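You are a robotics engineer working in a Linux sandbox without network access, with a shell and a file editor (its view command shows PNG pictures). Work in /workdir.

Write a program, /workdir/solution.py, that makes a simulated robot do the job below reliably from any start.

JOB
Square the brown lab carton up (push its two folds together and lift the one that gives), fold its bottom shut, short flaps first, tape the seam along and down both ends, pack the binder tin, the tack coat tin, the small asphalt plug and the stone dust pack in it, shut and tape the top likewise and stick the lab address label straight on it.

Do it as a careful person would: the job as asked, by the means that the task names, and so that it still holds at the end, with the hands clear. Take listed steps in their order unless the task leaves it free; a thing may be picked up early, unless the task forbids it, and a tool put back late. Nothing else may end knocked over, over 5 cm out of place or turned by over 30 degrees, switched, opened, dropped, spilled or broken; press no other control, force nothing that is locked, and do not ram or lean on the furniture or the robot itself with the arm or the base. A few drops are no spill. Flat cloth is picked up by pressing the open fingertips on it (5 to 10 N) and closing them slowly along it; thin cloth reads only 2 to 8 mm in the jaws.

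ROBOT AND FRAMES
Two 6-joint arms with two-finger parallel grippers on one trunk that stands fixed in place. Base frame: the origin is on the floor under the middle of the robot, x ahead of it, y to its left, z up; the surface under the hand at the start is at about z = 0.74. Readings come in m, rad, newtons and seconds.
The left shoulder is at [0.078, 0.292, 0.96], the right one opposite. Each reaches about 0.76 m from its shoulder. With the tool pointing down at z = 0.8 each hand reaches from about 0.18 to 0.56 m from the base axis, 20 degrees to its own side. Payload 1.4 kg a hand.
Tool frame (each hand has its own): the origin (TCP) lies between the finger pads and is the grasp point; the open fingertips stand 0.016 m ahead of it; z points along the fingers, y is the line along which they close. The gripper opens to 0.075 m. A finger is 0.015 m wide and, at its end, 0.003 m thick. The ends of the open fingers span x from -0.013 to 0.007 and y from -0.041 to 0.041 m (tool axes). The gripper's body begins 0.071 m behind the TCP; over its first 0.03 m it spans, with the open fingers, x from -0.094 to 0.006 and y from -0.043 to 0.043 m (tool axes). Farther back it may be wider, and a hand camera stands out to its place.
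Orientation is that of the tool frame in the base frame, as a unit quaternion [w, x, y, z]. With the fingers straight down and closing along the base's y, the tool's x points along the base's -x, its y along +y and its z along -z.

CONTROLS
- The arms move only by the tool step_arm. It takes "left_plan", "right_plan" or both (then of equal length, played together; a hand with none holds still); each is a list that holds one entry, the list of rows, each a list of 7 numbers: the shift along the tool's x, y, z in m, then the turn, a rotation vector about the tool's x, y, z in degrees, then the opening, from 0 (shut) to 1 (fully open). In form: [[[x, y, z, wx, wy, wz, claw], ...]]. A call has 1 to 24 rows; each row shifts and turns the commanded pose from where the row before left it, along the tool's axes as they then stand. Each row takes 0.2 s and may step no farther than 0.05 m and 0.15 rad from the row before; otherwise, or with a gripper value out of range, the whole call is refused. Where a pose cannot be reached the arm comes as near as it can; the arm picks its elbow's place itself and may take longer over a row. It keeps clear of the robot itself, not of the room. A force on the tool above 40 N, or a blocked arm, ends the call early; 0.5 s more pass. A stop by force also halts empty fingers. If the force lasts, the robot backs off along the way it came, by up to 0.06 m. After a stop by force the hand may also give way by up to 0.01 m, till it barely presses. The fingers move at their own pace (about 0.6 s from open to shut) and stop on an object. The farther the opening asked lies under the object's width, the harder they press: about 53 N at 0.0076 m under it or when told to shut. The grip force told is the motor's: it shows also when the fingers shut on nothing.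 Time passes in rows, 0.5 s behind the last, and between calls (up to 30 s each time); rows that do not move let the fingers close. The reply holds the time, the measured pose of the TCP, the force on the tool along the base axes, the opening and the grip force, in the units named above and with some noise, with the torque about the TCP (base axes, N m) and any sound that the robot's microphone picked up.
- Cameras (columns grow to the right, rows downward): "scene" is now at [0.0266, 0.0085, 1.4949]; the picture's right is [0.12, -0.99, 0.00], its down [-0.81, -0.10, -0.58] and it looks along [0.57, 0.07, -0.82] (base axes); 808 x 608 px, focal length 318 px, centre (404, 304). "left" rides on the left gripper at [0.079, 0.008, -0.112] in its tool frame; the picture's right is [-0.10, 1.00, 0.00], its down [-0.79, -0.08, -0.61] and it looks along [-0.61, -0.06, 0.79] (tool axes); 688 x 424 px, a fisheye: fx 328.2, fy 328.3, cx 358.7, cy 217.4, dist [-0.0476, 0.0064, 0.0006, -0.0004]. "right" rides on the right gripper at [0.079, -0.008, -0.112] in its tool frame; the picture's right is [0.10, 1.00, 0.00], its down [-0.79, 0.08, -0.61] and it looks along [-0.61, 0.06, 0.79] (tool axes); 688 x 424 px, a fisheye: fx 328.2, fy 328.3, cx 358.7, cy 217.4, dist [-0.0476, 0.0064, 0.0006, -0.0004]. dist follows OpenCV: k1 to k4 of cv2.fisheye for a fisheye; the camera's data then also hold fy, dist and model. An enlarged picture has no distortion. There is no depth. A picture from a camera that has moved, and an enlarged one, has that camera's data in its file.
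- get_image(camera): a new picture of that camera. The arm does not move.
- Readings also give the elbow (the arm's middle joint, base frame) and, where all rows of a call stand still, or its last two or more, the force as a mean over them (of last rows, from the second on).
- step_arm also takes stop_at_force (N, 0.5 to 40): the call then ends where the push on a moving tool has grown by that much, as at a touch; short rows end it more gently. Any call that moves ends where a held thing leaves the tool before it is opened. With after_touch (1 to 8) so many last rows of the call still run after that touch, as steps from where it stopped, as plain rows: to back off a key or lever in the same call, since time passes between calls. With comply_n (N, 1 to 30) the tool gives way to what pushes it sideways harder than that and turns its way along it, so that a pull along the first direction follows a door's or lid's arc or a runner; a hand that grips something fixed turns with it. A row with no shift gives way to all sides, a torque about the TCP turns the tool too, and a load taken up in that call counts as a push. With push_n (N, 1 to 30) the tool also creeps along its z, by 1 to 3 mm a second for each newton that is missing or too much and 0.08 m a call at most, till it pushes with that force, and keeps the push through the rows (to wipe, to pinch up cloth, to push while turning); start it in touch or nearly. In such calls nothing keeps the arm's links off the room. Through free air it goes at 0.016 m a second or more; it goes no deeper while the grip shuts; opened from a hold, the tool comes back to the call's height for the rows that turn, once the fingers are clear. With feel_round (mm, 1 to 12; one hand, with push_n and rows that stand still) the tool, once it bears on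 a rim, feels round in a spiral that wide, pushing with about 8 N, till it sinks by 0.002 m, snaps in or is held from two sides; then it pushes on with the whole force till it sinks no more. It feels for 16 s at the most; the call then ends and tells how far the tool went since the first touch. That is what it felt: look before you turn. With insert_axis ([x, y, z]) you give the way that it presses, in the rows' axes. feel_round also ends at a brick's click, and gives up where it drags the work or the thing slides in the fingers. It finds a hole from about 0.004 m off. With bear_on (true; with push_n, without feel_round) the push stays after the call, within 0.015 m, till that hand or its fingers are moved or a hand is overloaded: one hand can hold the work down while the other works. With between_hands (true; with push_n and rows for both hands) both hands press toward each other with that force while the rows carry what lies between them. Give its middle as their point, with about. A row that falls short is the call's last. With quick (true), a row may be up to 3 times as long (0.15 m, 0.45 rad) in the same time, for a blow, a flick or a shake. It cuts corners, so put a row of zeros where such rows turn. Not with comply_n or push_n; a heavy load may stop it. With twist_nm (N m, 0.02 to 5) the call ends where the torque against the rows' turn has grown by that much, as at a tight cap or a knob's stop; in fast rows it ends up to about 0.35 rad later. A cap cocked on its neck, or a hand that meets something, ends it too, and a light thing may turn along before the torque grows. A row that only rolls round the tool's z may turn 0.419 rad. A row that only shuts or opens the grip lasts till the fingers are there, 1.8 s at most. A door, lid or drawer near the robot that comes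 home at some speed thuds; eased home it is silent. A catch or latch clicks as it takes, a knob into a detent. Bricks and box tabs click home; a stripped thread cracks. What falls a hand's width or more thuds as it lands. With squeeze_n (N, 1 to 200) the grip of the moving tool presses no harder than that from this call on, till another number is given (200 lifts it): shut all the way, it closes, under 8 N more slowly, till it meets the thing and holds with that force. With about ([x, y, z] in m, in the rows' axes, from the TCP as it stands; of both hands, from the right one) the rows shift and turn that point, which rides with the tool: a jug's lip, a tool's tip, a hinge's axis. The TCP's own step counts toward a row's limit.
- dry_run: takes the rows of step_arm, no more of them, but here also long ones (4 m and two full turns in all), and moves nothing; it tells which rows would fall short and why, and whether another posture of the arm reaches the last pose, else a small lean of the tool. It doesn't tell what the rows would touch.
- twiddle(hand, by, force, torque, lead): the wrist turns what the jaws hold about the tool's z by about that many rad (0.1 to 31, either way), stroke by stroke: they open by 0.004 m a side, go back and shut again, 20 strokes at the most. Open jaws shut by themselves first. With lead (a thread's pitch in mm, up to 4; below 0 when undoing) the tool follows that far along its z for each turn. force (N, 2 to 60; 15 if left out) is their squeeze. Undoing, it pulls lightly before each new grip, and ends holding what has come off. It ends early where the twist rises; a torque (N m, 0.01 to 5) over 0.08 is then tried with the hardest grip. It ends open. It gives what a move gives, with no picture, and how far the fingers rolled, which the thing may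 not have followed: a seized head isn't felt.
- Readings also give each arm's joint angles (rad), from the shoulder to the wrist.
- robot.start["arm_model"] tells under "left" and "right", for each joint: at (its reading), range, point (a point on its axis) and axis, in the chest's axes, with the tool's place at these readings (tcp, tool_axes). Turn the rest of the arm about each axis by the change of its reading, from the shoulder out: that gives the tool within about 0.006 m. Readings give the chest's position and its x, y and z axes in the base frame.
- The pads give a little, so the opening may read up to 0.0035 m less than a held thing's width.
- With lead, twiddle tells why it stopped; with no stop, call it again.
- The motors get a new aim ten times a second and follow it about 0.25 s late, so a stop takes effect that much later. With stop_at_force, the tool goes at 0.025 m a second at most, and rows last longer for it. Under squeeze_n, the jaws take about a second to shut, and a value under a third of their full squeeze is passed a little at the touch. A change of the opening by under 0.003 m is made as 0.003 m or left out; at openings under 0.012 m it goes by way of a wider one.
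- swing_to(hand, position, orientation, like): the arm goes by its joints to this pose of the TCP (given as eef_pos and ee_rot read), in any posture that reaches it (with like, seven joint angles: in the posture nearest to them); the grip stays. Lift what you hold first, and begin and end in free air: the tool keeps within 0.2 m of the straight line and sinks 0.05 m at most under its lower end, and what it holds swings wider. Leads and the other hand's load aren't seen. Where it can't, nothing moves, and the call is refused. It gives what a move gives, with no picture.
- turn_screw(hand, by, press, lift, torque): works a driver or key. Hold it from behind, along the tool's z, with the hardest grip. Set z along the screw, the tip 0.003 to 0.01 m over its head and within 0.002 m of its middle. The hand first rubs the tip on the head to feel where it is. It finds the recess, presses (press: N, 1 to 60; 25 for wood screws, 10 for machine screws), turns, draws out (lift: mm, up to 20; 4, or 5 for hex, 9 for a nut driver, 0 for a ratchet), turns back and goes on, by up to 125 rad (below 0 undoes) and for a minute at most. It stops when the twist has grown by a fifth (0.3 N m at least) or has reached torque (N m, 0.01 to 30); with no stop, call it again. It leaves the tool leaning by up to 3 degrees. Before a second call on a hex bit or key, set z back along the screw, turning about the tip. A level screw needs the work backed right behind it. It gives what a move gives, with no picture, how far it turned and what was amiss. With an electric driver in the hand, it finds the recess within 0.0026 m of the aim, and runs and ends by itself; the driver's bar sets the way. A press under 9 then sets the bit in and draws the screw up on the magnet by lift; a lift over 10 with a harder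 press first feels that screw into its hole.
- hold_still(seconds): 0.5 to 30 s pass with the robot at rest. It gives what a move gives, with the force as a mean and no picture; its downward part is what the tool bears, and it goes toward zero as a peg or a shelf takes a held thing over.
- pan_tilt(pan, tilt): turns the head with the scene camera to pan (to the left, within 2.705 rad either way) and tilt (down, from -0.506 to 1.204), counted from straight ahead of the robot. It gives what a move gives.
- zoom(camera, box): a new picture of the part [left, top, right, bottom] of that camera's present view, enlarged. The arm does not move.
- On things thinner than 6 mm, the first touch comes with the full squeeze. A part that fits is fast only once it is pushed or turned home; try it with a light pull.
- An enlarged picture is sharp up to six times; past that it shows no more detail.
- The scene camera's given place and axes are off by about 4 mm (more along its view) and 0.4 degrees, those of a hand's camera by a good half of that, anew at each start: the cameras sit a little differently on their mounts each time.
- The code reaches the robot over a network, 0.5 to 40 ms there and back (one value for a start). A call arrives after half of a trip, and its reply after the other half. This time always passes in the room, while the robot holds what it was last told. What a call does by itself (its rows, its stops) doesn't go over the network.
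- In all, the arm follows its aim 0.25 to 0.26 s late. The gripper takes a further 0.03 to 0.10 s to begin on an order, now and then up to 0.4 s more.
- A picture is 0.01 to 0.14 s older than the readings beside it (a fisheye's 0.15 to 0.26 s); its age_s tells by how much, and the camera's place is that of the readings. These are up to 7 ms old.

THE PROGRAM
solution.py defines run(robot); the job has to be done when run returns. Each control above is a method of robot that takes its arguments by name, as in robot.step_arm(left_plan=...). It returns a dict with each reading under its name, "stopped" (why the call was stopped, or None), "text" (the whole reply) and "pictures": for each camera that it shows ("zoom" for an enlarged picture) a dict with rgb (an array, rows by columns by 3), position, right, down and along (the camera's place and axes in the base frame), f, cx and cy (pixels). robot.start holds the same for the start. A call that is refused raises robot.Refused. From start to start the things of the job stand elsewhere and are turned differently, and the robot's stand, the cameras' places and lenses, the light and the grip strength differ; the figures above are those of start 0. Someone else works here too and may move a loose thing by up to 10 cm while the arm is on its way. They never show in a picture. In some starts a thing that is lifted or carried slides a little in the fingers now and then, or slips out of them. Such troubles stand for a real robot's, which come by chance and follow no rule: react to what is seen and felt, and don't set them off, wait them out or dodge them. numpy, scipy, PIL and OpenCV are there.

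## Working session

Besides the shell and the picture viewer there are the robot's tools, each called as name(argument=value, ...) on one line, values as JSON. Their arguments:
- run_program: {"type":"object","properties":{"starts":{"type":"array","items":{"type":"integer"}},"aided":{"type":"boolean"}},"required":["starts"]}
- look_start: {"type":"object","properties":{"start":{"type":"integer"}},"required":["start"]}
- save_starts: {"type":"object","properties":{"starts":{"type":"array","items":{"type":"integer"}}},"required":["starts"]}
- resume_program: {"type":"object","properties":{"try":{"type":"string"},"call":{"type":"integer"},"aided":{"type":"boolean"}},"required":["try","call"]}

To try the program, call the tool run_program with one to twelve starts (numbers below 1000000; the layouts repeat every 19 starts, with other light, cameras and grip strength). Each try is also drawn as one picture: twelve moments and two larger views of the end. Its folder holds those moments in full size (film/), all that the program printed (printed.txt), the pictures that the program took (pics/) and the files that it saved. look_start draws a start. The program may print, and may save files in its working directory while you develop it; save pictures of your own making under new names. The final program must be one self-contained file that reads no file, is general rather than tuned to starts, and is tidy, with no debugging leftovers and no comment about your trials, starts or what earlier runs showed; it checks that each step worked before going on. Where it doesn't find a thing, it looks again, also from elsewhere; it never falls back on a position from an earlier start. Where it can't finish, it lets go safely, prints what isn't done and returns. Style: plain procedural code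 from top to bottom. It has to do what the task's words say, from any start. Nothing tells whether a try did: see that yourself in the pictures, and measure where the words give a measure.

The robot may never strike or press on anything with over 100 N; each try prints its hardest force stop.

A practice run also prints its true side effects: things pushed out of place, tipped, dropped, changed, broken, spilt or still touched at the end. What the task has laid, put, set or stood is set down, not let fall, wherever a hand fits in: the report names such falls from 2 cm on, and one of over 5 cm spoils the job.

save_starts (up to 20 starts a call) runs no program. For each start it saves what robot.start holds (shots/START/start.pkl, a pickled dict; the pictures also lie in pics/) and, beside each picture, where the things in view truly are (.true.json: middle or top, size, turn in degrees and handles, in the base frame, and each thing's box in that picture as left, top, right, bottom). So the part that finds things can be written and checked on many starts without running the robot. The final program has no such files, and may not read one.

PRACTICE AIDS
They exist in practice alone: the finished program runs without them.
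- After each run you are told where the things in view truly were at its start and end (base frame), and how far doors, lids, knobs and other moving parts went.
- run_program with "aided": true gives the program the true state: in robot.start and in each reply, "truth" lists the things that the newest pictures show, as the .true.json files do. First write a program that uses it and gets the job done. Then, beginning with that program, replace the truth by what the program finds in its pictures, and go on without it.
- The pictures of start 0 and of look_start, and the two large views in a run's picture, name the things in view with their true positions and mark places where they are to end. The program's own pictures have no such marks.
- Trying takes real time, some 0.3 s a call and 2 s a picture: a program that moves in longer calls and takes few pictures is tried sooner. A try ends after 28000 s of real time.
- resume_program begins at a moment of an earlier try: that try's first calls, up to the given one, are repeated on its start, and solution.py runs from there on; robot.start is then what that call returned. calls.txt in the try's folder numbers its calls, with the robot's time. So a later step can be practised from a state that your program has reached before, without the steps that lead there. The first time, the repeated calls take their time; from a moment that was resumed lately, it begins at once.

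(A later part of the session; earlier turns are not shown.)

```bash
cd /workdir; cat src/10_base.py src/20_shapes.py src/24_room.py src/26_motion.py
```

```text
"""Square up the lab carton, tape its bottom, pack it, tape its top and label it.

Lengths are in metres, forces in newtons, joint angles in radians and all other angles in degrees.
A pose is a pair of a position and a rotation matrix. The carton's axes are u (along its seam, to
the robot's right) and v (across the seam, away from the robot).
"""
from itertools import product, repeat
from types import SimpleNamespace

import cv2
import numpy as np
from scipy.optimize import least_squares
from scipy.spatial import cKDTree
from scipy.spatial.transform import Rotation

X, Y, Z = np.eye(3)
TABLE = 0.74
SIDE = {"left": 1.0, "right": -1.0}
OTHER = {"left": "right", "right": "left"}
OPEN = 0.075

S = SimpleNamespace()  # what is known of the robot and the table


class Trouble(Exception):
    """A step did not work."""


# ---------------------------------------------------------------- geometry

def unit(v):
    return np.asarray(v, float) / np.linalg.norm(v)


def cos(angle):
    return np.cos(np.radians(angle))


def sin(angle):
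    return np.sin(np.radians(angle))


def cross(a, b):
    return np.array([a[1] * b[2] - a[2] * b[1], a[2] * b[0] - a[0] * b[2], a[0] * b[1] - a[1] * b[0]])


def rot(axis, angle):
    x, y, z = unit(axis)
    k = np.array([[0, -z, y], [z, 0, -x], [-y, x, 0]])
    return np.eye(3) + sin(angle) * k + (1 - cos(angle)) * k @ k


def rotvec(R):
    return Rotation.from_matrix(R).as_rotvec()


def turned(vector):
    return Rotation.from_rotvec(vector).as_matrix()


def heading(v):
    return np.degrees(np.arctan2(v[1], v[0]))


def toward(angle):
    return np.array([cos(angle), sin(angle), 0.0])


def level(p, z):
    return np.array([p[0], p[1], z])


def apart(a, b):
    """Distance in the table's plane."""
    return float(np.hypot(a[0] - b[0], a[1] - b[1]))


def between(a, b, share):
    return a[0] + (b[0] - a[0]) * share, a[1] @ turned(rotvec(a[1].T @ b[1]) * share)


def tool(azimuth=0.0, pitch=0.0, roll=0.0, yaw=0.0):
    """Fingers down with the camera toward the robot, then pitched forward, swung left and rolled."""
    return rot(Z, azimuth) @ rot(Y, -pitch) @ np.diag([-1.0, 1, -1]) @ rot(X, -yaw) @ rot(Z, roll)


def axes(x, z):
    return np.column_stack([x, cross(z, x), z])


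def leaning(inward, along, angle):
    """Fingers that point into a wall and lean along it by an angle, the camera toward the wall."""
    return axes(sin(angle) * inward - cos(angle) * along, cos(angle) * inward + sin(angle) * along)


# ---------------------------------------------------------------- the arms' kinematics

LOW = np.array([-2.583, -1.535, 0.035, -1.535, -1.535, -2.059])
HIGH = np.array([2.583, 2.059, 3.054, 1.535, 1.535, 2.059])
UPPER, FORE, FORE_BEND, WRIST, HAND, CRANK = 0.2639, 0.2522, 0.2402, 0.074, 0.1662, 0.044
STIFFNESS = np.array([80, 80, 80, 10, 10, 10.0])  # of the motors, N m per rad
GIVE = np.array([0, 0.0015, 0.0015, 0.012, 0.012, 0.012])  # between motor and link, rad per N m


def base(hand):
    return np.array([0.06, 0.3 * SIDE[hand], 0.96])


def chain(hand, q):
    """The tool's pose, and a point and an axis for each joint."""
    out = np.array([np.cos(q[0]), np.sin(q[0]), 0.0])
    side = np.array([-out[1], out[0], 0.0])
    pitch = q[1] + q[2] + q[3]
    upper, fore, last, below = (out * np.sin(a) + Z * np.cos(a)
                                for a in (q[1], q[1] + q[2] - FORE_BEND, pitch, pitch + np.pi / 2))
    shoulder = base(hand) + 0.02 * out
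    elbow = shoulder + UPPER * upper
    wrist = elbow + FORE * fore
    knuckle = wrist + WRIST * last
    z = last * np.cos(q[4]) + side * np.sin(q[4])
    x = below * np.cos(q[5]) + cross(z, below) * np.sin(q[5])
    return ((knuckle + HAND * z + CRANK * x, axes(x, z)),
            np.array([base(hand), shoulder, elbow, wrist, knuckle, knuckle]),
            np.array([Z, side, side, side, -below, z]))


def forward(hand, q):
    return chain(hand, q)[0]


def inverse(hand, pose):
    """Joint angles for a pose; beyond its reach the arm is left stretched."""
    p, R = pose
    x, z = R[:, 0], R[:, 2]
    knuckle = p - HAND * z - CRANK * x - base(hand)
    azimuth = np.arctan2(knuckle[1], knuckle[0])
    out = np.array([np.cos(azimuth), np.sin(azimuth), 0.0])
    yaw = np.arcsin(np.clip(z[1] * out[0] - z[0] * out[1], -1, 1))
    pitch = (np.arctan2(z @ out, z[2]) + np.pi / 4) % (2 * np.pi) - np.pi / 4
    below = out * np.cos(pitch) - Z * np.sin(pitch)
    roll = np.arctan2(x @ cross(z, below), x @ below)
    a, b = knuckle @ out - 0.02 - WRIST * np.sin(pitch), knuckle[2] - WRIST * np.cos(pitch)
    bend = np.arccos(np.clip((a * a + b * b - UPPER ** 2 - FORE ** 2) / (2 * UPPER * FORE), -1, 1))
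    shoulder = np.arctan2(a, b) - np.arctan2(FORE * np.sin(bend), UPPER + FORE * np.cos(bend))
    return np.array([azimuth, shoulder, bend + FORE_BEND, pitch - shoulder - bend - FORE_BEND, yaw, roll])


def levers(hand, q, point):
    """How a point on the hand moves with each joint, a row per joint."""
    _, origins, pivots = chain(hand, q)
    return np.cross(pivots, point - origins)


def sag(hand, q):
    """How far each link hangs off its motor under the arm's own weight."""
    (p, R), origins, pivots = chain(hand, q)
    centres = np.array([origins[1:3].mean(0), origins[2:4].mean(0), origins[4], p + R @ [-0.03, 0, -0.1]])
    carried = np.array([[1, 1, .35, .65]] * 2 + [[0, 1, .35, .65], [0, 0, .35, .65]] + [[0, 0, 0, .65]] * 2)
    moments = carried @ centres - carried.sum(1)[:, None] * origins
    return -9.81 * GIVE * (pivots[:, 0] * moments[:, 1] - pivots[:, 1] * moments[:, 0])


def true_pose(hand, q, error):
    """Where the tool is when the motors read q, given the six joints' and the base's errors."""
    p, R = forward(hand, q + error[:6] + sag(hand, q))
    return p + error[6:9], R


def motor_angles(hand, pose):
    """What the motors must read for the tool to be truly at a pose."""
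    q = inverse(hand, (pose[0] - S.error[hand][6:9], pose[1]))
    return q - S.error[hand][:6] - sag(hand, q)


def freedom(hand, pose):
    """How far the nearest joint is from its limit; below zero the pose is out of reach."""
    q = inverse(hand, (pose[0] - S.error[hand][6:9], pose[1]))
    stretch = 0.5 * (q[2] - FORE_BEND - 0.15)
    q = q - S.error[hand][:6]
    return min((q - LOW).min(), (HIGH - q).min(), stretch)


def pushing(hand, pose, force, point=None):
    """The aim that makes the soft arm, resting at a pose, push with a force at a point (the fingertips)."""
    point = tip_of(pose) if point is None else point
    q = inverse(hand, pose)
    return forward(hand, q + levers(hand, q, point) @ force * (1 / STIFFNESS + GIVE))


def tip_of(pose):
    return pose[0] + 0.016 * pose[1][:, 2]


def tip_at(point, R, offset=(0, 0, 0)):
    """The pose that puts the fingertips, or a spot beside them in tool axes, at a point."""
    return point - R @ (np.asarray(offset) + 0.016 * Z), R


def moved(pose, shift):
    return pose[0] + shift, pose[1]


# ---------------------------------------------------------------- shapes of the things

ITEMS = {"binder tin": ("red", (0.0275, 0.0275, 0.018)),
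         "tack coat tin": ("blue", (0.0275, 0.0275, 0.018)),
         "small asphalt plug": ("dark", (0.0255, 0.0255, 0.019)),
         "stone dust pack": ("green", (0.0375, 0.025, 0.017))}
PACK = "stone dust pack"
POSTER = np.array([0.42, 0.3])
POSTER_LEAN = 30.0
LABEL = np.array([0.114, 0.076])
LABEL_Z = 0.815
GUN_Z = 0.769
GUN_HUB = np.array([0.036, 0.009, 0.0])
GUN_ROLLER = np.array([0.142, -0.0505, 0.0])
LONG, SHORT, WALL, FLAP, BOARD = 0.25, 0.17, 0.101, 0.086, 0.004
FLAT = 2.0  # the angle between the walls of the carton as it comes


def part(centre, R, half, round_=False):
    """A box, or a cylinder about its third axis."""
    return SimpleNamespace(centre=np.asarray(centre, float), R=R, half=np.asarray(half, float), round=round_)


def placed(parts, p, R):
    return [part(p + R @ a.centre, R @ a.R, a.half, a.round) for a in parts]


BOX_CORNERS = np.array(list(product((-1, 1), repeat=3)), float)
RIM_POINTS = np.array([[cos(a), sin(a), z] for a in range(0, 360, 15) for z in (-1, 1)])


def corners(a):
    return a.centre + ((RIM_POINTS if a.round else BOX_CORNERS) * a.half) @ a.R.T


def stacked(parts):
    return tuple(np.array([getattr(a, field) for a in parts]) for field in ("centre", "R", "half", "round"))


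def gaps(stack, points):
    """From each point to the nearest of the stacked parts, below zero inside it."""
    centres, turns, halves, round_ = stack
    d = np.abs((points - centres[:, None]) @ turns)
    d[round_, :, 0], d[round_, :, 1] = np.hypot(d[round_, :, 0], d[round_, :, 1]), 0
    x, y, z = np.moveaxis(d - halves[:, None], -1, 0)
    deepest = np.maximum(np.maximum(x, y), z)
    return np.where(deepest < 0, deepest, np.sqrt(sum(np.maximum(a, 0) ** 2 for a in (x, y, z)))).min(0)


def skin(parts, spacing=0.02):
    """Points spread over the surfaces of parts."""
    points = []
    for a in parts:
        if a.round:
            points.append(np.vstack([corners(a), a.centre + a.R[:, 2] * a.half[2], a.centre - a.R[:, 2] * a.half[2]]))
        else:
            grid = np.array(list(product(*(np.linspace(-1, 1, int(2 * h / spacing) + 2) for h in a.half))))
            points.append(a.centre + (grid[np.abs(grid).max(1) == 1] * a.half) @ a.R.T)
    return np.vstack(points)


GUN = [part(GUN_HUB, np.eye(3), (0.054, 0.054, 0.026), True),
       part((-0.092, -0.018, 0), np.eye(3), (0.063, 0.011, 0.016)),
       part(GUN_ROLLER, np.eye(3), (0.013, 0.013, 0.026), True),
       part((0.108, -0.022, 0), rot(Z, -40), (0.032, 0.01, 0.026)),
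       part((-0.03, 0, -0.028), np.eye(3), (0.025, 0.033, 0.001))]


def carton_parts(centre, R, fold=90.0, upper=(0, 0, 0, 0), lower=(0, 0, 0, 0)):
    """Walls and flaps. R holds u, the way across and the way up the tube; the flaps' angles are
    those of the left, right, near and far one, 0 when open and 90 when shut."""
    slant = toward(fold)
    walls = ((-LONG / 2 * X, slant, SHORT, 1), (LONG / 2 * X, slant, SHORT, -1),
             (-SHORT / 2 * slant, X, LONG, -1), (SHORT / 2 * slant, X, LONG, 1))
    parts = []
    for k, (middle, along, length, sense) in enumerate(walls):
        out = sense * cross(Z, along)
        middle = middle + BOARD / 2 * out
        parts.append(part(middle, axes(along, Z), (length / 2, BOARD / 2, WALL / 2)))
        for up, angles in ((Z, upper), (-Z, lower)):
            way = cos(angles[k]) * up - sin(angles[k]) * out
            hinge = middle + (WALL / 2 - BOARD * (length == SHORT)) * up
            parts.append(part(hinge + FLAP / 2 * way, axes(along, way), (length / 2 - 0.003, BOARD / 2, FLAP / 2)))
    return placed(parts, centre, R)


def carton_centre(thing):
    height = {"lying": BOARD + SHORT / 2 * sin(thing.fold), "on flaps": WALL / 2 + FLAP, "upright": WALL / 2 + 0.002}
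    return level(thing.at, TABLE + height[thing.stance])


def shape(name, thing):
    """The parts of a thing that stands at thing.at, turned by thing.yaw."""
    R = rot(Z, thing.yaw)
    if name == "carton":
        R = R @ rot(X, 90) if thing.stance == "lying" else R
        return carton_parts(carton_centre(thing), R, thing.fold, thing.upper, thing.lower)
    if name == "gun":
        return placed(GUN, level(thing.at, GUN_Z), R)
    if name == "label":
        return [part(level(thing.at, LABEL_Z), R, (*LABEL / 2, 0.0005))]
    if name == "feeder":
        return [part(level(thing.at, TABLE + 0.0375), R, (0.059, 0.06, 0.0375))]
    if name == "poster":
        R = R @ rot(Y, thing.lean)
        return [part(level(thing.at, TABLE + 0.002) + POSTER[1] / 2 * R[:, 2], R, (0.0005, *POSTER / 2))]
    half = ITEMS[name][1]
    return [part(level(thing.at, TABLE + half[2]), R, half, name != PACK)]


def changed(thing, **changes):
    return SimpleNamespace(**{**vars(thing), **changes})


def wedge(sense):
    """Points on one shut finger."""
    rows = [np.linspace([0.007 + 0.009 * s, sense * thick, 0.016 - 0.058 * s],
                        [-0.008 - 0.052 * s, sense * thick, 0.016 - 0.058 * s], 2 + int(3 * s))
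            for s in np.linspace(0, 1, 5) for thick in (0, 0.003 + 0.023 * s)]
    return np.vstack(rows + [skin([part((-0.037, sense * 0.014, -0.054), np.eye(3), (0.055, 0.014, 0.008))], 0.03)])


FINGERS = (wedge(1), wedge(-1))
HAND_BLOCKS = [skin([part(centre, np.eye(3), half)], 0.03) for centre, half in (
    ((-0.038, 0, -0.068), (0.058, 0.045, 0.012)), ((-0.055, 0, -0.108), (0.045, 0.035, 0.028)),
    ((-0.043, 0, -0.168), (0.043, 0.042, 0.032)), ((0.085, 0, -0.12), (0.015, 0.02, 0.015)),
    ((0.035, 0, -0.12), (0.035, 0.005, 0.005)))]


def hand_blocks(width):
    """The hand as clouds of points in tool axes, each one convex."""
    return [FINGERS[0] + width / 2 * Y, FINGERS[1] - width / 2 * Y] + HAND_BLOCKS


# ---------------------------------------------------------------- room for the arms

BODY = [part((-0.055, 0, 0.43), np.eye(3), (0.2, 0.45, 0.43)), part((0, 0, 0.8), np.eye(3), (0.055, 0.055, 0.8), True),
        *(part(level(base(hand), 0.8), np.eye(3), (0.06, 0.06, 0.16), True) for hand in SIDE)]
HAND_CLOUDS = {}


def obstacles(ignore=(), **supposed):
    """All solid parts, stacked for gaps(); things can be left out, or supposed to be elsewhere."""
    things = {**S.things, **supposed}
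    parts = BODY + [a for name, thing in things.items() if name not in ignore for a in shape(name, thing)]
    if "table" not in ignore:
        parts = parts + [part((0.7, 0, TABLE - 0.3), np.eye(3), (0.6, 1.0, 0.3))]
    return stacked(parts)


def arm_cloud(hand, pose, opening=None):
    """Balls that cover the hand, its load and the forearm: centres and radii. Also the joints' places."""
    opening = round(S.claw[hand] if opening is None else opening, 3)
    if opening not in HAND_CLOUDS:
        HAND_CLOUDS[opening] = np.vstack(hand_blocks(opening))
    points = HAND_CLOUDS[opening]
    if S.held[hand]:
        points = np.vstack([points, S.held[hand].skin])
    joints = chain(hand, inverse(hand, pose))[1]
    links = np.vstack([np.linspace(joints[2], joints[3], 8), np.linspace(joints[3], joints[4], 3)[1:]])
    return np.vstack([pose[0] + points @ pose[1].T, links]), np.r_[np.zeros(len(points)), np.full(10, 0.036)], joints


def room(hand, pose, world, opening=None):
    """How far the arm stays from the obstacles and from itself; below zero also out of its reach."""
    free = 0.4 * freedom(hand, pose)
    if free < 0:
        return free
    points, radii, joints = arm_cloud(hand, pose, opening)
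    bone = unit(joints[2] - joints[1])
    near = points[:-10] - joints[1]
    own = np.linalg.norm(near - np.clip(near @ bone, 0, UPPER)[:, None] * bone, axis=1).min() - 0.035
    return min(free, own, (gaps(world, points) - radii).min())


def spacing(name, thing):
    """How far a thing would stay from the other things and the robot's body."""
    return gaps(obstacles([name, "table"]), skin(shape(name, thing), 0.03)).min()


def between_arms(poses, openings=None):
    (a, ra, _), (b, rb, _) = (arm_cloud(hand, poses[hand], openings and openings[hand]) for hand in SIDE)
    reach, nearest = cKDTree(b).query(a)
    back, origin = cKDTree(a).query(b[-10:])
    return min((reach - ra - rb[nearest]).min(), (back - ra[origin] - rb[-10:]).min()) - 0.02


def roomiest(options, measure, enough=0.012):
    """The first option whose measures are all large enough, or else the one whose least is largest."""
    best, most = None, -np.inf
    for option in options:
        least = np.inf
        for value in measure(option):
            least = min(least, value)
            if least <= most:
                break
        if least >= enough:
            return option, least
        if least > most:
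            best, most = option, least
    return best, most


def rows_between(a, b, step, turn):
    angle = np.arccos(np.clip((np.trace(a[1].T @ b[1]) - 1) / 2, -1, 1))
    return max(1, int(np.ceil(max(np.linalg.norm(b[0] - a[0]) / step, angle / turn) - 1e-6)))


def joint_path(hand, a, b):
    start, end = inverse(hand, a), inverse(hand, b)
    probe = [forward(hand, start + (end - start) * s) for s in np.linspace(0, 1, 5)]
    count = 4 * max(rows_between(*pair, 0.004, 0.013) for pair in zip(probe, probe[1:])) // 10 + 1
    return [forward(hand, start + (end - start) * (k + 1) / count) for k in range(count - 1)] + [b]


def route(hand, start, goal, other=None):
    """A path that keeps clear of everything, and of the other arm if its pose is given; else None."""
    world = obstacles()

    def clearance(pose):
        free = room(hand, pose, world)
        return free if other is None or free < 0 else min(free, between_arms({hand: pose, OTHER[hand]: other}))

    ends = [(end[0], clearance(end) - 0.004) for end in (start, goal)]

    def leg(a, b):
        path = joint_path(hand, a, b)
        for pose in path[len(path) // 2::-4] + path[len(path) // 2::4] + path:
            if clearance(pose) < min(0.02, *(free + 0.2 * np.linalg.norm(pose[0] - p) for p, free in ends)):
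                return None
        return path

    def exits(end):
        shifts = (0.06 * Z, -0.07 * end[1][:, 2], 0.14 * Z, 0.08 * (Z + SIDE[hand] * Y), 0.1 * SIDE[hand] * Y)
        return [end] + [moved(end, shift) for shift in shifts if leg(end, moved(end, shift))]

    if direct := leg(start, goal):
        return direct
    outs, ins = exits(start), exits(goal)
    for a, b in sorted(product(range(len(outs)), range(len(ins))), key=sum)[1:]:
        if middle := leg(outs[a], ins[b]):
            return (joint_path(hand, start, outs[a]) if a else []) + middle + (joint_path(hand, ins[b], goal) if b else [])
    chance, centre = np.random.default_rng(0), (inverse(hand, start) + inverse(hand, goal)) / 2
    for k in range(400):
        via = forward(hand, np.clip(centre + chance.normal(size=6) * (0.25 + k / 400), LOW + 0.15, HIGH - 0.15))
        if clearance(via) > 0.03:
            first = next((joint_path(hand, start, a) + path for a in outs if (path := leg(a, via))), None)
            last = first and next((path + joint_path(hand, b, goal) for b in ins if (path := leg(via, b))), None)
            if last:
                return first + last
    return None


# ---------------------------------------------------------------- driving the arms

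PARK = {hand: (np.array([0.2, 0.52 * side, 1.05]), tool(55 * side, 10)) for hand, side in SIDE.items()}


def ask(control, **arguments):
    reply = getattr(S.robot, control)(**arguments)
    if "left_eef_pos" in reply:
        S.reply = reply
    S.heard += " ".join(line for line in reply["text"].split("\n") if line.startswith("heard"))
    return reply


def wait(seconds):
    for _ in range(int(np.ceil(seconds / 30))):
        ask("hold_still", seconds=seconds / np.ceil(seconds / 30))


def read_pose(reply, hand):
    return np.array(reply[hand + "_eef_pos"]), Rotation.from_quat(np.roll(reply[hand + "_ee_rot"], -1)).as_matrix()


def burden(hand, q):
    """The torques that the load in a hand puts on the joints."""
    if not S.held[hand]:
        return np.zeros(6)
    p, R = forward(hand, q)
    return -S.held[hand].weight * levers(hand, q, p + R @ S.held[hand].centre)[:, 2]


def pose(hand):
    """Where the tool truly is."""
    q = inverse(hand, read_pose(S.reply, hand))
    return true_pose(hand, q + burden(hand, q) * GIVE, S.error[hand])


def tip(hand):
    return tip_of(pose(hand))


def width(hand):
    return S.reply[hand + "_grip_width"]


def command(hand, aim):
    q = motor_angles(hand, aim)
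    return forward(hand, np.clip(q - burden(hand, q) * (1 / STIFFNESS + GIVE), LOW + 0.01, HIGH - 0.01))


def take_stock():
    """After a stop the robot holds the pose that it has got to."""
    for hand in SIDE:
        S.sent[hand], S.aim[hand] = read_pose(S.reply, hand), pose(hand)
        S.unsure.add(hand)


def play(paths, **options):
    """Send a pose per row for each hand."""
    rows = {hand: [] for hand in paths}
    for k in range(max(map(len, paths.values()))):
        aims = {hand: path[min(k, len(path) - 1)] for hand, path in paths.items()}
        goals = {hand: command(hand, aim) for hand, aim in aims.items()}
        count = max(rows_between(S.sent[hand], goal, 0.049, 0.148) for hand, goal in goals.items())
        for hand, goal in goals.items():
            (p, R), whole = S.sent[hand], S.sent[hand]
            for q, Q in (between(whole, goal, (i + 1) / count) for i in range(count)):
                rows[hand].append([*(R.T @ (q - p)).tolist(), *np.degrees(rotvec(R.T @ Q)).tolist(), S.claw[hand] / OPEN])
                p, R = q, Q
            S.sent[hand], S.aim[hand] = goal, aims[hand]
    for k in range(0, max(map(len, rows.values())), 24):
        reply = ask("step_arm", **{hand + "_plan": [plan[k:k + 24]] for hand, plan in rows.items()}, **options)
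        short = [line for line in reply["text"].split("\n") if "out of reach" in line or "would meet" in line]
        if reply["stopped"] or short:
            take_stock()
            raise Trouble(f"the move was stopped: {reply['stopped'] or short[0]}")


def move(ways, step=0.01, turn=0.08, **options):
    """Both hands in step, in straight lines through their lists of poses."""
    paths, last = {hand: [] for hand in ways}, dict(S.aim)
    for poses in zip(*ways.values()):
        count = max(rows_between(last[hand], goal, step, turn) for hand, goal in zip(ways, poses))
        for hand, goal in zip(ways, poses):
            paths[hand] += [between(last[hand], goal, (k + 1) / count) for k in range(count)]
            last[hand] = goal
    play(paths, **options)


def together(*stops):
    """Ways for move() from poses that the hands are to pass at the same time."""
    return {hand: [stop[hand] for stop in stops] for hand in stops[0]}


def shift(hand, by, step=0.01):
    move({hand: [moved(S.aim[hand], by)]}, step)


def grip(hand, opening, **options):
    S.claw[hand] = opening
    play({hand: [S.aim[hand]] * 4}, **options)


def settle(goals, tolerance=0.0012):
    """Nudge the aims until the soft arms have truly got to these poses."""
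    for _ in range(4):
        misses = {hand: (goal[0] - pose(hand)[0], goal[1] @ pose(hand)[1].T) for hand, goal in goals.items()}
        nudges = {hand: [(S.aim[hand][0] + way, turn @ S.aim[hand][1])] for hand, (way, turn) in misses.items()
                  if np.abs(way).max() > tolerance}
        if not nudges:
            return
        if max(np.linalg.norm(way) for way, _ in misses.values()) > 0.03:
            raise Trouble("a hand is held up")
        move(nudges, 0.02)


def travel(goals, opening=None):
    """Through free air to a pose for one or both hands, together if they can't meet."""
    for hand in S.unsure & set(goals):
        if room(hand, S.aim[hand], obstacles()) > 0.015:
            p, R = S.sent[hand] = command(hand, S.aim[hand])
            ask("swing_to", hand=hand, position=p.tolist(), orientation=np.roll(Rotation.from_matrix(R).as_quat(), 1).tolist())
            S.unsure.discard(hand)
    for hand in goals:
        if opening is not None and not S.held[hand]:
            S.claw[hand] = opening
    if len(goals) == 2:
        paths = {hand: route(hand, S.aim[hand], goal) for hand, goal in goals.items()}
        if all(paths.values()):
            least = min(0.02, between_arms(S.aim) - 0.005, between_arms(goals) - 0.005)
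            if all(between_arms({hand: path[min(k, len(path) - 1)] for hand, path in paths.items()}) > least
                   for k in range(max(map(len, paths.values())))):
                return play(paths)
    for order in (list(goals), list(goals)[::-1])[:len(goals)]:
        places, paths = dict(S.aim), {}
        for hand in order:
            paths[hand], places[hand] = route(hand, places[hand], goals[hand], places[OTHER[hand]]), goals[hand]
        if all(paths.values()):
            return [play({hand: paths[hand]}) for hand in order]
    raise Trouble("no free way was found for the arm")


def park(*hands):
    away = {hand: PARK[hand] for hand in hands or SIDE if np.linalg.norm(S.aim[hand][0] - PARK[hand][0]) > 0.005}
    if away:
        travel(away)
```

```bash
cd /workdir; ls runs | tail -8; ls runs/077_start28; grep -n "== step" runs/077_start*/log.txt; cat dev/harness.py; cat dev/log.py
```

```text
074_start2
074_start9
075_start2
075_start9
076_start9
077_start1
077_start2
077_start28
calib.pkl
calls.txt
ckpt0.pkl
ckpt1.pkl
ckpt2.pkl
ckpt3.pkl
ckpt4.pkl
ckpt5.pkl
ckpt6.pkl
film
film.png
log.txt
pics
printed.txt
solution.py
runs/077_start1/log.txt:1:1 1 == step 0 look at the table cpu 1
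runs/077_start1/log.txt:11:14 5 == step 1 calibrate the arms cpu 2
runs/077_start1/log.txt:13:58 58 == step 2 find the things cpu 8
runs/077_start1/log.txt:23:68 63 == step 3 move the tape gun aside cpu 10
runs/077_start1/log.txt:28:89 91 == step 4 square the carton up cpu 11
runs/077_start1/log.txt:53:164 222 == step 5 stand it bottom up cpu 15
runs/077_start2/log.txt:1:1 1 == step 0 look at the table cpu 1
runs/077_start2/log.txt:10:13 5 == step 1 calibrate the arms cpu 2
runs/077_start2/log.txt:12:57 56 == step 2 find the things cpu 8
runs/077_start2/log.txt:22:67 61 == step 3 move the tape gun aside cpu 9
runs/077_start2/log.txt:27:87 88 == step 4 square the carton up cpu 10
runs/077_start2/log.txt:49:159 221 == step 5 stand it bottom up cpu 15
runs/077_start28/log.txt:1:1 1 == step 0 look at the table cpu 1
runs/077_start28/log.txt:11:14 5 == step 1 calibrate the arms cpu 2
runs/077_start28/log.txt:13:58 54 == step 2 find the things cpu 8
runs/077_start28/log.txt:24:69 59 == step 3 move the tape gun aside cpu 9
runs/077_start28/log.txt:29:90 86 == step 4 square the carton up cpu 10
runs/077_start28/log.txt:52:163 223 == step 5 stand it bottom up cpu 14
import pickle as _pickle, time as _time, os as _os, sys as _sys, builtins as _b, traceback as _tb
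np.set_printoptions(precision=3,suppress=True,linewidth=220)
_G=globals(); TRACE=_G.get('TRACE',()); RESUME=_G.get('RESUME'); LAST=_G.get('LAST',99); ONLY=_G.get('ONLY')
_N=[0]; _TRUTH={}
def print(*a,**k):
    with open('log.txt','a') as f: _b.print('%d %.0f'%(_N[0],S.reply['time']),*a,**k,file=f)
_solve=solve_errors
def solve_errors(reference,pictures):
    _pickle.dump((reference,pictures,S.things,S.overview,S.table,_TRUTH),open('calib.pkl','wb'))
    r=_solve(reference,pictures); print('solved',len(r[2]),(r[0]['scene']*1000).round(1),*[(np.degrees(r[0][h][:6]).round(1),(r[0][h][6:]*1000).round(0)) for h in SIDE])
    return r
_ask=ask
def ask(control,**kw):
    r=_ask(control,**kw); _N[0]+=1
    for t in r.get('truth') or []: _TRUTH[t['name']]=dict(t,n=_N[0])
    h=[l for l in r['text'].split('\n') if l.startswith('heard')]
    if any('thud' in l for l in h): print('  !!',*h)
    if r.get('stopped') and 'stop_at_force' not in kw: print('  !! stopped',r['stopped'])
    return r
def _t(n,age=3):
    t=_TRUTH.get(n); return t if t and t['n']>=_N[0]-age else None
def _g(p):
    """truth -> the program's frame"""
    p=np.array(p,float); a,d=getattr(S,'gauge',(0,np.zeros(2))); return rot(Z,a)@p+[*d,0]
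_find=find_things
def find_things():
    _find(); P=[(th.at,_TRUTH[_NAME.get(n,n)]['centre'][:2]) for n,th in S.things.items() if n in LOOKS and _NAME.get(n,n) in _TRUTH]
    if len(P)>2:
        A,B=np.array(P).transpose(1,0,2); a,b=A-A.mean(0),B-B.mean(0); ang=np.degrees(np.arctan2((b[:,0]*a[:,1]-b[:,1]*a[:,0]).sum(),(a*b).sum()))
        S.gauge=(ang,A.mean(0)-rot(Z,ang)[:2,:2]@B.mean(0)); print('  gauge %.2f'%ang,((A.mean(0)-B.mean(0))*1000).round(1),[((x-_g([*y,0])[:2])*1000).round().tolist() for x,y in P])
def _carton():
    g=lambda n:_t(('brown lab carton '+n).strip()); l,r,f,b=g('left wall'),g('right wall'),g(''),g('back wall'); s=''; c=yaw=None
    if l and r:
        l,r=np.array(l['centre']),np.array(r['centre']); c=(l+r)/2; yaw=heading(r-l)
    elif f and b: c=(np.array(f['centre'])+b['centre'])/2; yaw=f['yaw']
    elif f and (l or r):
        w=l or r; yaw=f['yaw']; c=np.array(w['centre'])+(1 if l else -1)*0.127*toward(yaw)
    a=lambda n:'%.0f'%g(n)['now'] if g(n) else '-'
    s='wall %s bot %s top %s'%(a('left wall') if g('left wall') else a('right wall'),*[','.join(a(f'{n} {e} flap') for n in('left','right','back','front')) for e in('bottom','top')])
    if l is not None and r is not None: s='L%s R%s '%(_g(l),_g(r))*('carry_carton' in FINE)+s
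    return (None,None,s) if c is None else (_g(c),yaw+getattr(S,'gauge',[0])[0],s)
_NAME={'gun':'red tape gun','label':'lab address label','feeder':'label feeder'}
def _err(name,th):
    t=_t(_NAME.get(name,name))
    if not t or not th: return '%s %s'%(name,None if not th else th.at.round(3))
    return '%s err %s %s'%(name,((th.at-_g(t['centre'])[:2])*1000).round(1),'%.1f'%((th.yaw-t['yaw']-90*(name=='label')+90)%180-90) if name in('gun','label',PACK) else '')
_match=match; _M=[None]; _MS=[]
def match(*a,**k):
    _M[0]=_match(*a,**k); _MS.append(_M[0]); return _M[0]
_see=see_carton
def see_carton(*a,**k):
    try: th=_see(*a,**k)
    except Trouble: print('  see_carton failed',max(_MS[-max(1,len(a)):],key=lambda m:m.score),_carton()); raise
    c,yaw,s=_carton()
    print('  carton',th.stance,th.at.round(3),'%.1f fold %.1f'%(th.yaw,th.fold),'share %.2f'%max(_MS[-max(1,len(a)):],key=lambda m:m.score).share,*(('err',((th.at-c[:2])*1000).round(1),'%.1f'%((th.yaw-yaw+90)%180-90)) if c is not None else ()),s); return th
_refine=refine
def refine(name,picture,guess):
    th=_refine(name,picture,guess)
    if picture is not S.overview: print('  seen',picture.camera,_err(name,th),'share %.2f vis %.2f'%(_M[0].share,_M[0].visible))
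    return th
_regauge=regauge_gun
def regauge_gun():
    try: _regauge()
    finally: print('  regauge',_M[0].numbers,'%.2f'%_M[0].share)
_choose=choose
def brief(o):
    if isinstance(o,SimpleNamespace): return '(%.2f %.2f %.0f)'%(*o.at[:2],o.yaw)
    if isinstance(o,np.ndarray): return str(o.round(3)) if o.ndim==1 else 'z'+str(o[:,2].round(2))
    if isinstance(o,(tuple,list)): return '['+' '.join(map(brief,o))+']'
    return str(o)
def choose(options,measure,what,*a):
    o=_choose(options,measure,what,*a); print('  choose',what,brief(o),'%.0f'%(1000*min(measure(o)))); return o
_play=play
FINE=_G.get('FINE',{})
def play(paths,**k):
    fine=[FINE[f.name] for f in _tb.extract_stack() if f.name in FINE]; n=max(map(len,paths.values()))
    if fine and n>fine[0] and not any(f.name in('travel','park') for f in _tb.extract_stack()):
        for i in range(0,n,fine[0]): play({h:p[i:i+fine[0]] or p[-1:] for h,p in paths.items()},**k)
        return
    try: r=_play(paths,**k)
    except Trouble:
        print('  !! at',[(f.name,f.lineno) for f in _tb.extract_stack()][-4:-1],*[(h,tip(h),S.reply[h+'_force']) for h in SIDE]); ask('get_image',camera='scene'); raise
    st=[f for f in _tb.extract_stack() if f.name in TRACE]
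    if st and not any(f.name in('travel','park') for f in _tb.extract_stack()):
        ask('get_image',camera='scene'); c,yaw,s=_carton(); o=''
        for h in paths:
            p,R=pose(h); o+=' %s tip %s off %s F %s w %.3f'%(h[0],tip(h),((p-S.aim[h][0])*1000).round(0),np.round(S.reply[h+'_force']),width(h))
            if st[-1].name=='carry_carton': o=o[:o.rindex(' off')]+' y%.0f F%.0f'%(R[1,1]*100,S.reply[h+'_force'][1])
            if S.held[h] and (t:=_t(_NAME.get(S.held[h].name,S.held[h].name))): o+=' %s %s y%s t%s'%(S.held[h].name[:3],_g(t['centre']),t['yaw'],t['tilt'])
        print('   ',st[-1].name[:6],st[-1].lineno,o,'|',None if c is None else c.round(3),None if yaw is None else round(yaw,1),s,S.heard[-30:].replace('heard: ',''))
    return r
def _state(): return {k:v for k,v in vars(S).items() if k not in('robot','reply')}
def run(robot):
    first=0
    if RESUME:
        vars(S).update(_pickle.load(open('/workdir/runs/%s/ckpt%d.pkl'%RESUME,'rb'))); S.robot,S.reply=robot,robot.start; first=RESUME[1]; _N[0]=S.calls
        S.unsure=set(SIDE)
    else: begin(robot)
    steps=list(enumerate(STEPS))[first:LAST+1] if not ONLY else [(n,STEPS[n] if isinstance(n,int) else n) for n in ONLY if not isinstance(n,int) or n>=first]
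    for k,(number,(what,step,*arguments)) in enumerate(steps):
        number=number if isinstance(number,int) else 50+k
        S.calls=_N[0]; _pickle.dump(_state(),open('ckpt%d.pkl'%number,'wb')); print('== step',number,what,'cpu %.0f'%_time.process_time())
        try: ok=attempt(_G[step.__name__] if not isinstance(step,str) else _G[step],*arguments)
        except Exception: print(_tb.format_exc()); _b.print('CRASH in',what); return
        if not ok: print('FAILED',what); _b.print('FAILED',what); return
    S.calls=_N[0]; _pickle.dump(_state(),open('ckpt%d.pkl'%(number+1),'wb')); print('== end')
    park(); ask('get_image',camera='scene'); print(_carton())
import sys,re
f=sys.argv[1]; a=int(sys.argv[2]) if len(sys.argv)>2 else 0; b=int(sys.argv[3]) if len(sys.argv)>3 else 10**9; skip=sys.argv[4] if len(sys.argv)>4 else 'zzzz'
for l in open('/workdir/runs/%s/log.txt'%f):
    m=re.match(r'(\d+) ',l)
    if m and not a<=int(m.group(1))<=b or re.search(skip,l): continue
    l=re.sub(r'\[ +','[',re.sub(r' +',' ',l.rstrip())); l=re.sub(r'(?<![\d])0\.(\d)',r'.\1',l); l=re.sub(r'\.(?=[ \]])','',l); l=l.replace(' ]',']').replace(' w .000','').replace(' tip ',' ')
    print(l[:250])
```

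```bash
cd /workdir; for r in 077_start1; do python3 dev/log.py $r 150 1000 'seen scene' | sed 's/ bot .*top.*//;s/carry_ [0-9]* //' | tail -22; done; echo; python3 dev/log.py 077_start28 160 1000 'seen scene' | sed 's/ bot .*top.*//;s/carry_ [0-9]* //'
```

```text
151 174 carton lying [.327 -.118] -90.3 fold 81.6 share .95 err [3.4 -.9] -.6 wall 80
156 213 !! stopped stopped in row 4 (left hand): the arm was blocked; the commanded pose is now the measured one
156 213 !! at [('square_carton', 1451), ('lean_over', 1439), ('move', 541)] ('left', array([.328, .11 , .751]), [.6, -.1, -.6]) ('right', array([.326, -.073, .872]), [-2.4, -2.1, -.9])
157 213 square_carton: the move was stopped: stopped in row 4 (left hand): the arm was blocked; the commanded pose is now the measured one
164 222 carton lying [.327 -.11] -89.6 fold 94.4 share .94 err [2.2 -1.4] -.1 L[.323 .019 .828] R[.326 -.235 .829] wall 94
164 222 == step 5 stand it bottom up cpu 15
166 222 carton lying [.326 -.11] -89.2 fold 94.6 share .94 err [1.2 -1.4] .5 wall 94
166 222 turn_carton: there is no room to carry the carton
168 222 carton lying [.327 -.11] -89.2 fold 94.8 share .94 wall 94
168 222 turn_carton: there is no room to carry the carton
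170 222 carton lying [.326 -.11] -89.2 fold 94.6 share .94 wall 94
170 222 turn_carton: there is no room to carry the carton
172 222 carton lying [.327 -.11] -89.2 fold 94.8 share .94 wall 94
172 222 turn_carton: there is no room to carry the carton
172 222 FAILED stand it bottom up

163 223 carton lying [.387 -.106] -90.1 fold 93.5 share .96 err [3 -1] 1.0 wall 94
163 223 == step 5 stand it bottom up cpu 14
166 223 carton lying [.386 -.106] -90.1 fold 93.2 share .96 wall 94
166 223 choose carry the carton [(.38 -.12 -90) [[0 .015] 62 50]] 12
169 233 l [.392 .04 .842] y0 F1 r [.391 -.25 .843] y0 F0 | [.384 -.105 .828] -90.8 L[.385 .021 .828] R[.382 -.232 .829] wall 94
171 234 l [.39 .028 .843] y0 F4 r [.391 -.238 .843] y0 F-5 | [.383 -.101 .829] -91.9 L[.387 .025 .829] R[.379 -.228 .829] wall 90
173 236 l [.389 .027 .844] y1 F12 r [.388 -.236 .841] y1 F-12 | [.383 -.101 .829] -91.9 L[.387 .025 .829] R[.379 -.228 .829] wall 90
175 237 l [.39 .027 .87] y1 F10 r [.385 -.235 .869] y0 F-12 | [.383 -.101 .829] -92.1 L[.387 .026 .829] R[.378 -.228 .829] wall 90
177 238 l [.386 .025 .887] y4 F12 r [.386 -.236 .89] y1 F-10 | [.382 -.103 .829] -91.2 L[.384 .024 .829] R[.379 -.23 .829] wall 91
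179 240 l [.382 .022 .903] y5 F11 r [.387 -.236 .91] y2 F-8 | [.377 -.111 .832] -90.1 L[.377 .016 .835] R[.377 -.238 .83] wall 99
181 241 l [.391 .02 .925] y3 F11 r [.385 -.236 .923] y2 F-8 | [.369 -.119 .854] -93.1 L[.375 .007 .861] R[.362 -.245 .847] wall 108
183 243 l [.398 .017 .939] y2 F11 r [.382 -.236 .931] y2 F-7 | [.36 -.123 .871] -96.0 L[.373 .002 .881] R[.347 -.249 .861] wall 114
185 244 l [.4 .016 .939] y1 F10 r [.38 -.236 .936] y3 F-8 | [.351 -.126 .88] -97.4 L[.367 -.001 .886] R[.335 -.252 .874] wall 116
187 246 l [.401 .015 .933] y1 F10 r [.381 -.237 .937] y3 F-12 | [.341 -.128 .886] -97.8 L[.358 -.003 .887] R[.324 -.254 .885] wall 116
189 247 l [.402 .012 .927] y1 F10 r [.38 -.239 .932] y4 F-9 | [.335 -.131 .89] -98.7 L[.354 -.006 .889] R[.316 -.257 .89] wall 118
191 248 l [.407 .009 .92] y1 F9 r [.378 -.24 .922] y4 F-10 | [.332 -.134 .892] -100.3 L[.354 -.01 .891] R[.309 -.259 .892] wall 120
193 250 l [.406 .006 .905] y2 F8 r [.396 -.239 .904] y2 F-5 | [.33 -.129 .899] -100.8 L[.353 -.005 .9] R[.306 -.254 .898] wall 123
195 251 l [.396 -.001 .892] y5 F5 r [.391 -.236 .891] y3 F-6 | [.324 -.131 .891] -102.0 L[.35 -.008 .888] R[.298 -.255 .894] wall 127
197 252 l [.396 -.001 .883] y5 F8 r [.387 -.235 .885] y3 F-6 | [.323 -.131 .885] -102.4 L[.35 -.008 .88] R[.296 -.255 .89] wall 128
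199 253 l [.39 .004 .881] y4 F-0 r [.39 -.242 .877] y2 F0 | [.32 -.132 .874] -99.4 L[.34 -.008 .874] R[.299 -.257 .874] wall 124
201 255 l [.39 .026 .871] y1 F0 r [.39 -.265 .874] y-0 F1 | [.313 -.128 .874] -96.4 L[.327 -.002 .874] R[.299 -.254 .873] wall 98
203 256 l [.391 .048 .871] y0 F1 r [.395 -.288 .869] y-1 F6 | [.313 -.128 .874] -96.4 L[.327 -.002 .874] R[.299 -.254 .873] wall 98
206 260 carton on flaps [.314 -.128] -95.6 fold 96.0 share .90 err [.8 -.4] .8 L[.327 -.002 .874] R[.299 -.254 .873] wall 98
206 260 == end
207 260 (array([.315, -.128, .873]), np.float64(-97.09715661851179), 'wall 98
```

```bash
cd /workdir; python3 dev/log.py 077_start2 158 1000 'seen scene' | sed 's/ bot .*top.*//;s/carry_ [0-9]* //'; cat src/60_handling.py | head -110
```

```text
159 221 carton lying [.309 -.108] -91.2 fold 92.9 share .96 err [-1.2 1.1] .9 wall 93
159 221 == step 5 stand it bottom up cpu 15
161 221 carton lying [.309 -.108] -91.2 fold 92.2 share .96 err [-1.2 1.1] .9 wall 93
161 221 choose carry the carton [(.35 -.08 -90) [[0 .03] 54 44]] 5
164 232 l [.316 .036 .857] y2 F3 r [.311 -.253 .856] y-2 F-1 | [.31 -.11 .828] -91.9 L[.315 .017 .828] R[.306 -.237 .829] wall 93
166 234 l [.315 .026 .856] y2 F6 r [.311 -.242 .856] y-1 F-8 | [.314 -.105 .829] -93.1 L[.321 .021 .829] R[.307 -.232 .829] wall 91
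168 235 l [.314 .025 .856] y2 F13 r [.309 -.241 .856] y-1 F-12 | [.313 -.105 .829] -92.8 L[.32 .021 .829] R[.307 -.232 .829] wall 90
170 236 l [.31 .026 .877] y5 F10 r [.31 -.239 .886] y-3 F-8 | [.308 -.102 .847] -91.0 L[.311 .024 .836] R[.306 -.228 .859] wall 82
172 237 l [.316 .029 .897] y5 F7 r [.319 -.235 .909] y-4 F-9 | [.31 -.099 .869] -90.1 L[.31 .027 .856] R[.309 -.226 .882] wall 81
174 239 l [.327 .032 .917] y4 F13 r [.329 -.231 .93] y-3 F-8 | [.315 -.097 .886] -89.4 L[.314 .028 .868] R[.316 -.223 .904] wall 81
176 240 l [.334 .033 .929] y5 F10 r [.34 -.227 .943] y-2 F-8 | [.321 -.095 .897] -87.8 L[.316 .03 .876] R[.325 -.22 .918] wall 79
178 241 l [.329 .027 .948] y8 F4 r [.339 -.215 .949] y-2 F-0 | [.336 -.083 .918] -73.7 L[.301 .037 .896] R[.371 -.203 .94] wall 60
180 243 l [.34 .018 .963] y9 F-1 r [.343 -.203 .956] y-0 F-0 | [.319 -.084 .885] -56.6 L[.249 .021 .889] R[.388 -.19 .88] wall 55
182 244 l [.35 .021 .956] y8 F2 r [.353 -.199 .954] y0 F1 | [.324 -.084 .879] -56.6 L[.254 .021 .882] R[.393 -.19 .876] wall 56
184 246 l [.358 .024 .945] y8 F2 r [.366 -.195 .948] y1 F-1 | [.334 -.082 .876] -56.6 L[.264 .023 .877] R[.403 -.188 .876] wall 56
186 247 l [.366 .025 .935] y9 F1 r [.378 -.192 .934] y1 F-0 | [.341 -.079 .876] -56.9 L[.272 .027 .876] R[.41 -.185 .876] wall 54
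188 248 l [.375 .026 .921] y8 F1 r [.392 -.189 .91] y1 F-0 | [.347 -.078 .876] -54.8 L[.274 .025 .876] R[.42 -.182 .876] wall 53
188 248 turn_carton: the carton is not between the hands
193 256 carton on flaps [.35 -.075] -56.4 fold 61.4 share .95 err [4.9 .6] .0 L[.276 .029 .882] R[.415 -.181 .876] wall 56
193 256 == end
194 256 (array([.346, -.074, .876]), np.float64(-57.133048709713854), 'wall 63
# ---------------------------------------------------------------- taking and putting down

HOVER = 0.07


def carried(grasp, thing, target):
    """The hand's pose when the thing that it grasps has got to a target."""
    turn = rot(Z, target.yaw - thing.yaw)
    return level(target.at, 0) + turn @ (grasp[0] - level(thing.at, 0)), turn @ grasp[1]


def access(hand, pose, world, opening):
    """The room at a pose and above it."""
    return (room(hand, moved(pose, height * Z), world, opening) for height in (0, HOVER))


def choose(options, measure, what, enough=0.012, least=0.0):
    option, free = roomiest(options, measure, enough)
    if free < least:
        raise Trouble(f"there is no room to {what}")
    return option


def spot(hand, name):
    """Check with the hand's camera that a thing is still in its place; gives that place more exactly."""
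    known = S.things[name]
    wait(0.5)
    seen = refine(name, photo(hand), known)
    if not seen or apart(seen.at, known.at) > 0.015:
        raise Trouble(f"the {name} is no longer where it was")
    return changed(seen, yaw=known.yaw + (seen.yaw - known.yaw + 90) % 180 - 90)


def fasten(hand, name, grasp, weight, centre):
    """From now on the thing goes with the hand."""
    (p, R), thing = grasp, S.things.pop(name)
    S.held[hand] = SimpleNamespace(name=name, thing=thing, grasp=grasp, width=width(hand), weight=weight,
                                   centre=R.T @ (centre - p), skin=(skin(shape(name, thing)) - p) @ R)


def check_load(hand):
    load = S.held[hand]
    if load and abs(width(hand) - load.width) > 0.006:
        S.held[hand], S.things[load.name] = None, changed(load.thing, at=pose(hand)[0][:2])
        raise Trouble(f"the {load.name} slipped out of the fingers")


def take(hand, name, grasp, opening, size, weight, squeeze):
    travel({hand: moved(grasp, HOVER * Z)}, opening)
    seen = spot(hand, name)
    grasp = carried(grasp, S.things[name], seen)
    note(name, seen)
    move({hand: [moved(grasp, 0.015 * Z)]}, 0.012)
    move({hand: [grasp]}, 0.005)
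    settle({hand: grasp})
    grip(hand, 0.0, squeeze_n=squeeze)
    wait(0.8)
    if abs(width(hand) - size) > 0.006:
        grip(hand, opening)
        raise Trouble(f"the {name} was not gripped")
    fasten(hand, name, grasp, weight, level(seen.at, grasp[0][2]) + 0.01 * toward(seen.yaw) * (name == "gun"))
    S.held[hand].opening = opening


def lift(hand):
    move({hand: [moved(S.held[hand].grasp, 0.04 * Z)]}, 0.006)
    check_load(hand)


def put_down(hand, target):
    load = S.held[hand]
    goal = carried(load.grasp, load.thing, target)
    travel({hand: moved(goal, 0.04 * Z)})
    check_load(hand)
    move({hand: [moved(goal, 0.012 * Z)]})
    settle({hand: moved(goal, 0.012 * Z)}, 0.002)
    shift(hand, -0.013 * Z, 0.004)
    S.held[hand], S.things[load.name] = None, target
    play({hand: [S.aim[hand]] * 2})
    grip(hand, load.opening)
    shift(hand, HOVER * Z, 0.015)


def withdraw():
    """Back out of whatever the hands were doing, and put back what they hold."""
    for hand in SIDE:
        here, world = pose(hand), obstacles()
        if room(hand, here, world) < 0.02:
            ways = (0.07 * Z, -0.07 * here[1][:, 2], 0.05 * (Z + SIDE[hand] * Y), 0.06 * SIDE[hand] * Y)
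            out, _ = roomiest([moved(here, way) for way in ways],
                              lambda end: (room(hand, between(here, end, s), world) / s for s in (0.3, 0.6, 1)), 0.02)
            move({hand: [here, out]})
    for hand, load in S.held.items():
        if load and load.name != "label":
            check_load(hand)
            park(OTHER[hand])
            put_down(hand, load.thing)
    park()


# ---------------------------------------------------------------- the tape gun's places

GUN_OPENING = 0.05
TAPING_GRIP = np.array([-0.055, -0.018, 0.003])


def moving_grasps(gun):
    """By the handle, with the camera toward its end."""
    return [(level(gun.at, GUN_Z) + rot(Z, gun.yaw) @ [along, -0.018, 0.003], tool(gun.yaw, pitch))
            for pitch, along in product((0, 12, -12), (-0.075, -0.06))]
```

```bash
cd /workdir; python3 dev/log.py 077_start28 166 185 'seen scene' | sed 's/.*wall/wall/'; ls runs/077_start28/pics | tail -30 | tr '\n' ' '; cat dev/sheet.py; cat dev/e19.py | head -60
```

```text
wall 94 bot -,0,0,- top -,0,-,-
166 223 choose carry the carton [(.38 -.12 -90) [[0 .015] 62 50]] 12
wall 94 bot -0,0,0,1 top 1,0,-0,-
wall 90 bot -0,0,0,1 top 1,0,-0,-
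wall 90 bot -0,0,0,1 top 1,0,-0,-
wall 90 bot -0,0,0,1 top 1,0,-0,-
wall 91 bot -0,0,0,1 top 1,0,-0,-
wall 99 bot -0,0,0,1 top 1,0,-0,-
wall 108 bot -0,0,0,1 top 1,0,-0,1
wall 114 bot -0,0,0,- top 1,0,-0,1
wall 116 bot -0,0,0,- top 1,0,-0,-
203_scene.json 203_scene.png 205_scene.json 205_scene.png 207_scene.json 207_scene.png 209_scene.json 209_scene.png 211_scene.json 211_scene.png 213_scene.json 213_scene.png 215_scene.json 215_scene.png 217_scene.json 217_scene.png 219_scene.json 219_scene.png 221_scene.json 221_scene.png 223_scene.json 223_scene.png 225_scene.json 225_scene.png 227_scene.json 227_scene.png 228_zoom.json 228_zoom.png 229_scene.json 229_scene.png import sys,glob
from PIL import Image,ImageDraw
def sheet(files,out,cols=2,w=700):
    ims=[Image.open(f).convert('RGB') for f in files]
    ims=[i.resize((w,int(i.height*w/i.width)),Image.LANCZOS) for i in ims]
    rows=[ims[i:i+cols] for i in range(0,len(ims),cols)]
    W=Image.new('RGB',(w*cols,sum(max(i.height for i in r) for r in rows))); y=0;k=0
    for r in rows:
        for j,i in enumerate(r):
            ImageDraw.Draw(i).text((3,3),files[k].split('/')[-1][:-4],fill=(255,255,0)); W.paste(i,(j*w,y)); k+=1
        y+=max(i.height for i in r)
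    W.save(out)
if __name__=='__main__':
    sheet(sys.argv[3:],'/tmp/s.png',int(sys.argv[1]),int(sys.argv[2]))
from lib import *
def run(robot):
    begin(robot)
    ang=lambda: (snap(None),ST['r']['time'],ST['truth']['brown lab carton left wall']['now'])[1:]
    print(ang()); move2({'left':[(ST['cmd']['left'][0]+[-0.01,0.02,0.0],None)],'right':[(ST['cmd']['right'][0]+[0,-0.12,0.0],None)]},step=0.04); print(ang())
    travel2({'left':[([0.3,0.4,0.98],tool(0))],'right':[([0.3,-0.4,0.98],tool(0))]},claw=1); print(ang())
    for k in(4,15): call('hold_still',seconds=k); print(ang())
    print(fresh(),box_pose(),short()); snap('a')
    c,u,a=box_pose(); u=unit(u*[1,1,0]); v=np.cross(Z,u); gam=42
    N={'left':u,'right':-u}
    def hp(h,c,phi,out,f=0):
        R=side_tool(N[h],-cs(phi)[0]*Z+cs(phi)[1]*v,gam); P=c-N[h]*(0.129+out)
        return loaded(h,*edge(P,R),f*N[h],at=P) if f else edge(P,R)
    c=c+0.05*Z
    travel2({h:[hp(h,c+0.07*Z,50,0.05),hp(h,c+0.02*Z,62,0.03)] for h in N})
    move2({h:[hp(h,c,62,0.01)] for h in N},step=0.01)
    for f,o in((0,0),(4,0),(8,0),(12,0)):
        move2({h:[hp(h,c,62,o,f)] for h in N},step=0.005); print(f,etip('left')-c,etip('right')-c,wrist_force('left')[0],wrist_force('right')[0])
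    print(fresh(),box_pose(),short()); snap_at('b',c,0.3)
    c1=np.array([0.41,c[1],0.74+0.21])
    move2({h:[hp(h,c+0.03*Z,62,0,12)] for h in N},step=0.01); print(fresh(),box_pose(),short())
    move2({h:[hp(h,c1,62,0,12)] for h in N},step=0.015); print(fresh(),box_pose(),short())
    move2({h:[hp(h,c1-0.045*Z*k/18,62-5*k,0,12) for k in range(1,19)] for h in N},step=0.015); print(fresh(),box_pose(),short()); snap_at('c',c1,0.3)
    c2=c1.copy(); c2[2]=0.74+0.1355
    move2({h:[hp(h,c2,-28,0,12)] for h in N},step=0.006); print(fresh(),box_pose(),short()); show('down','left','right')
    move2({h:[hp(h,c2,-28,0,6),hp(h,c2,-28,0,0),hp(h,c2,-20,0.03,0)] for h in N},step=0.01); print(fresh(),box_pose(),short())
    travel2({h:[hp(h,c2+0.05*Z,0,0.06)] for h in N}); print(fresh(),box_pose(),short()); snap_at('d',c2,0.3)
```

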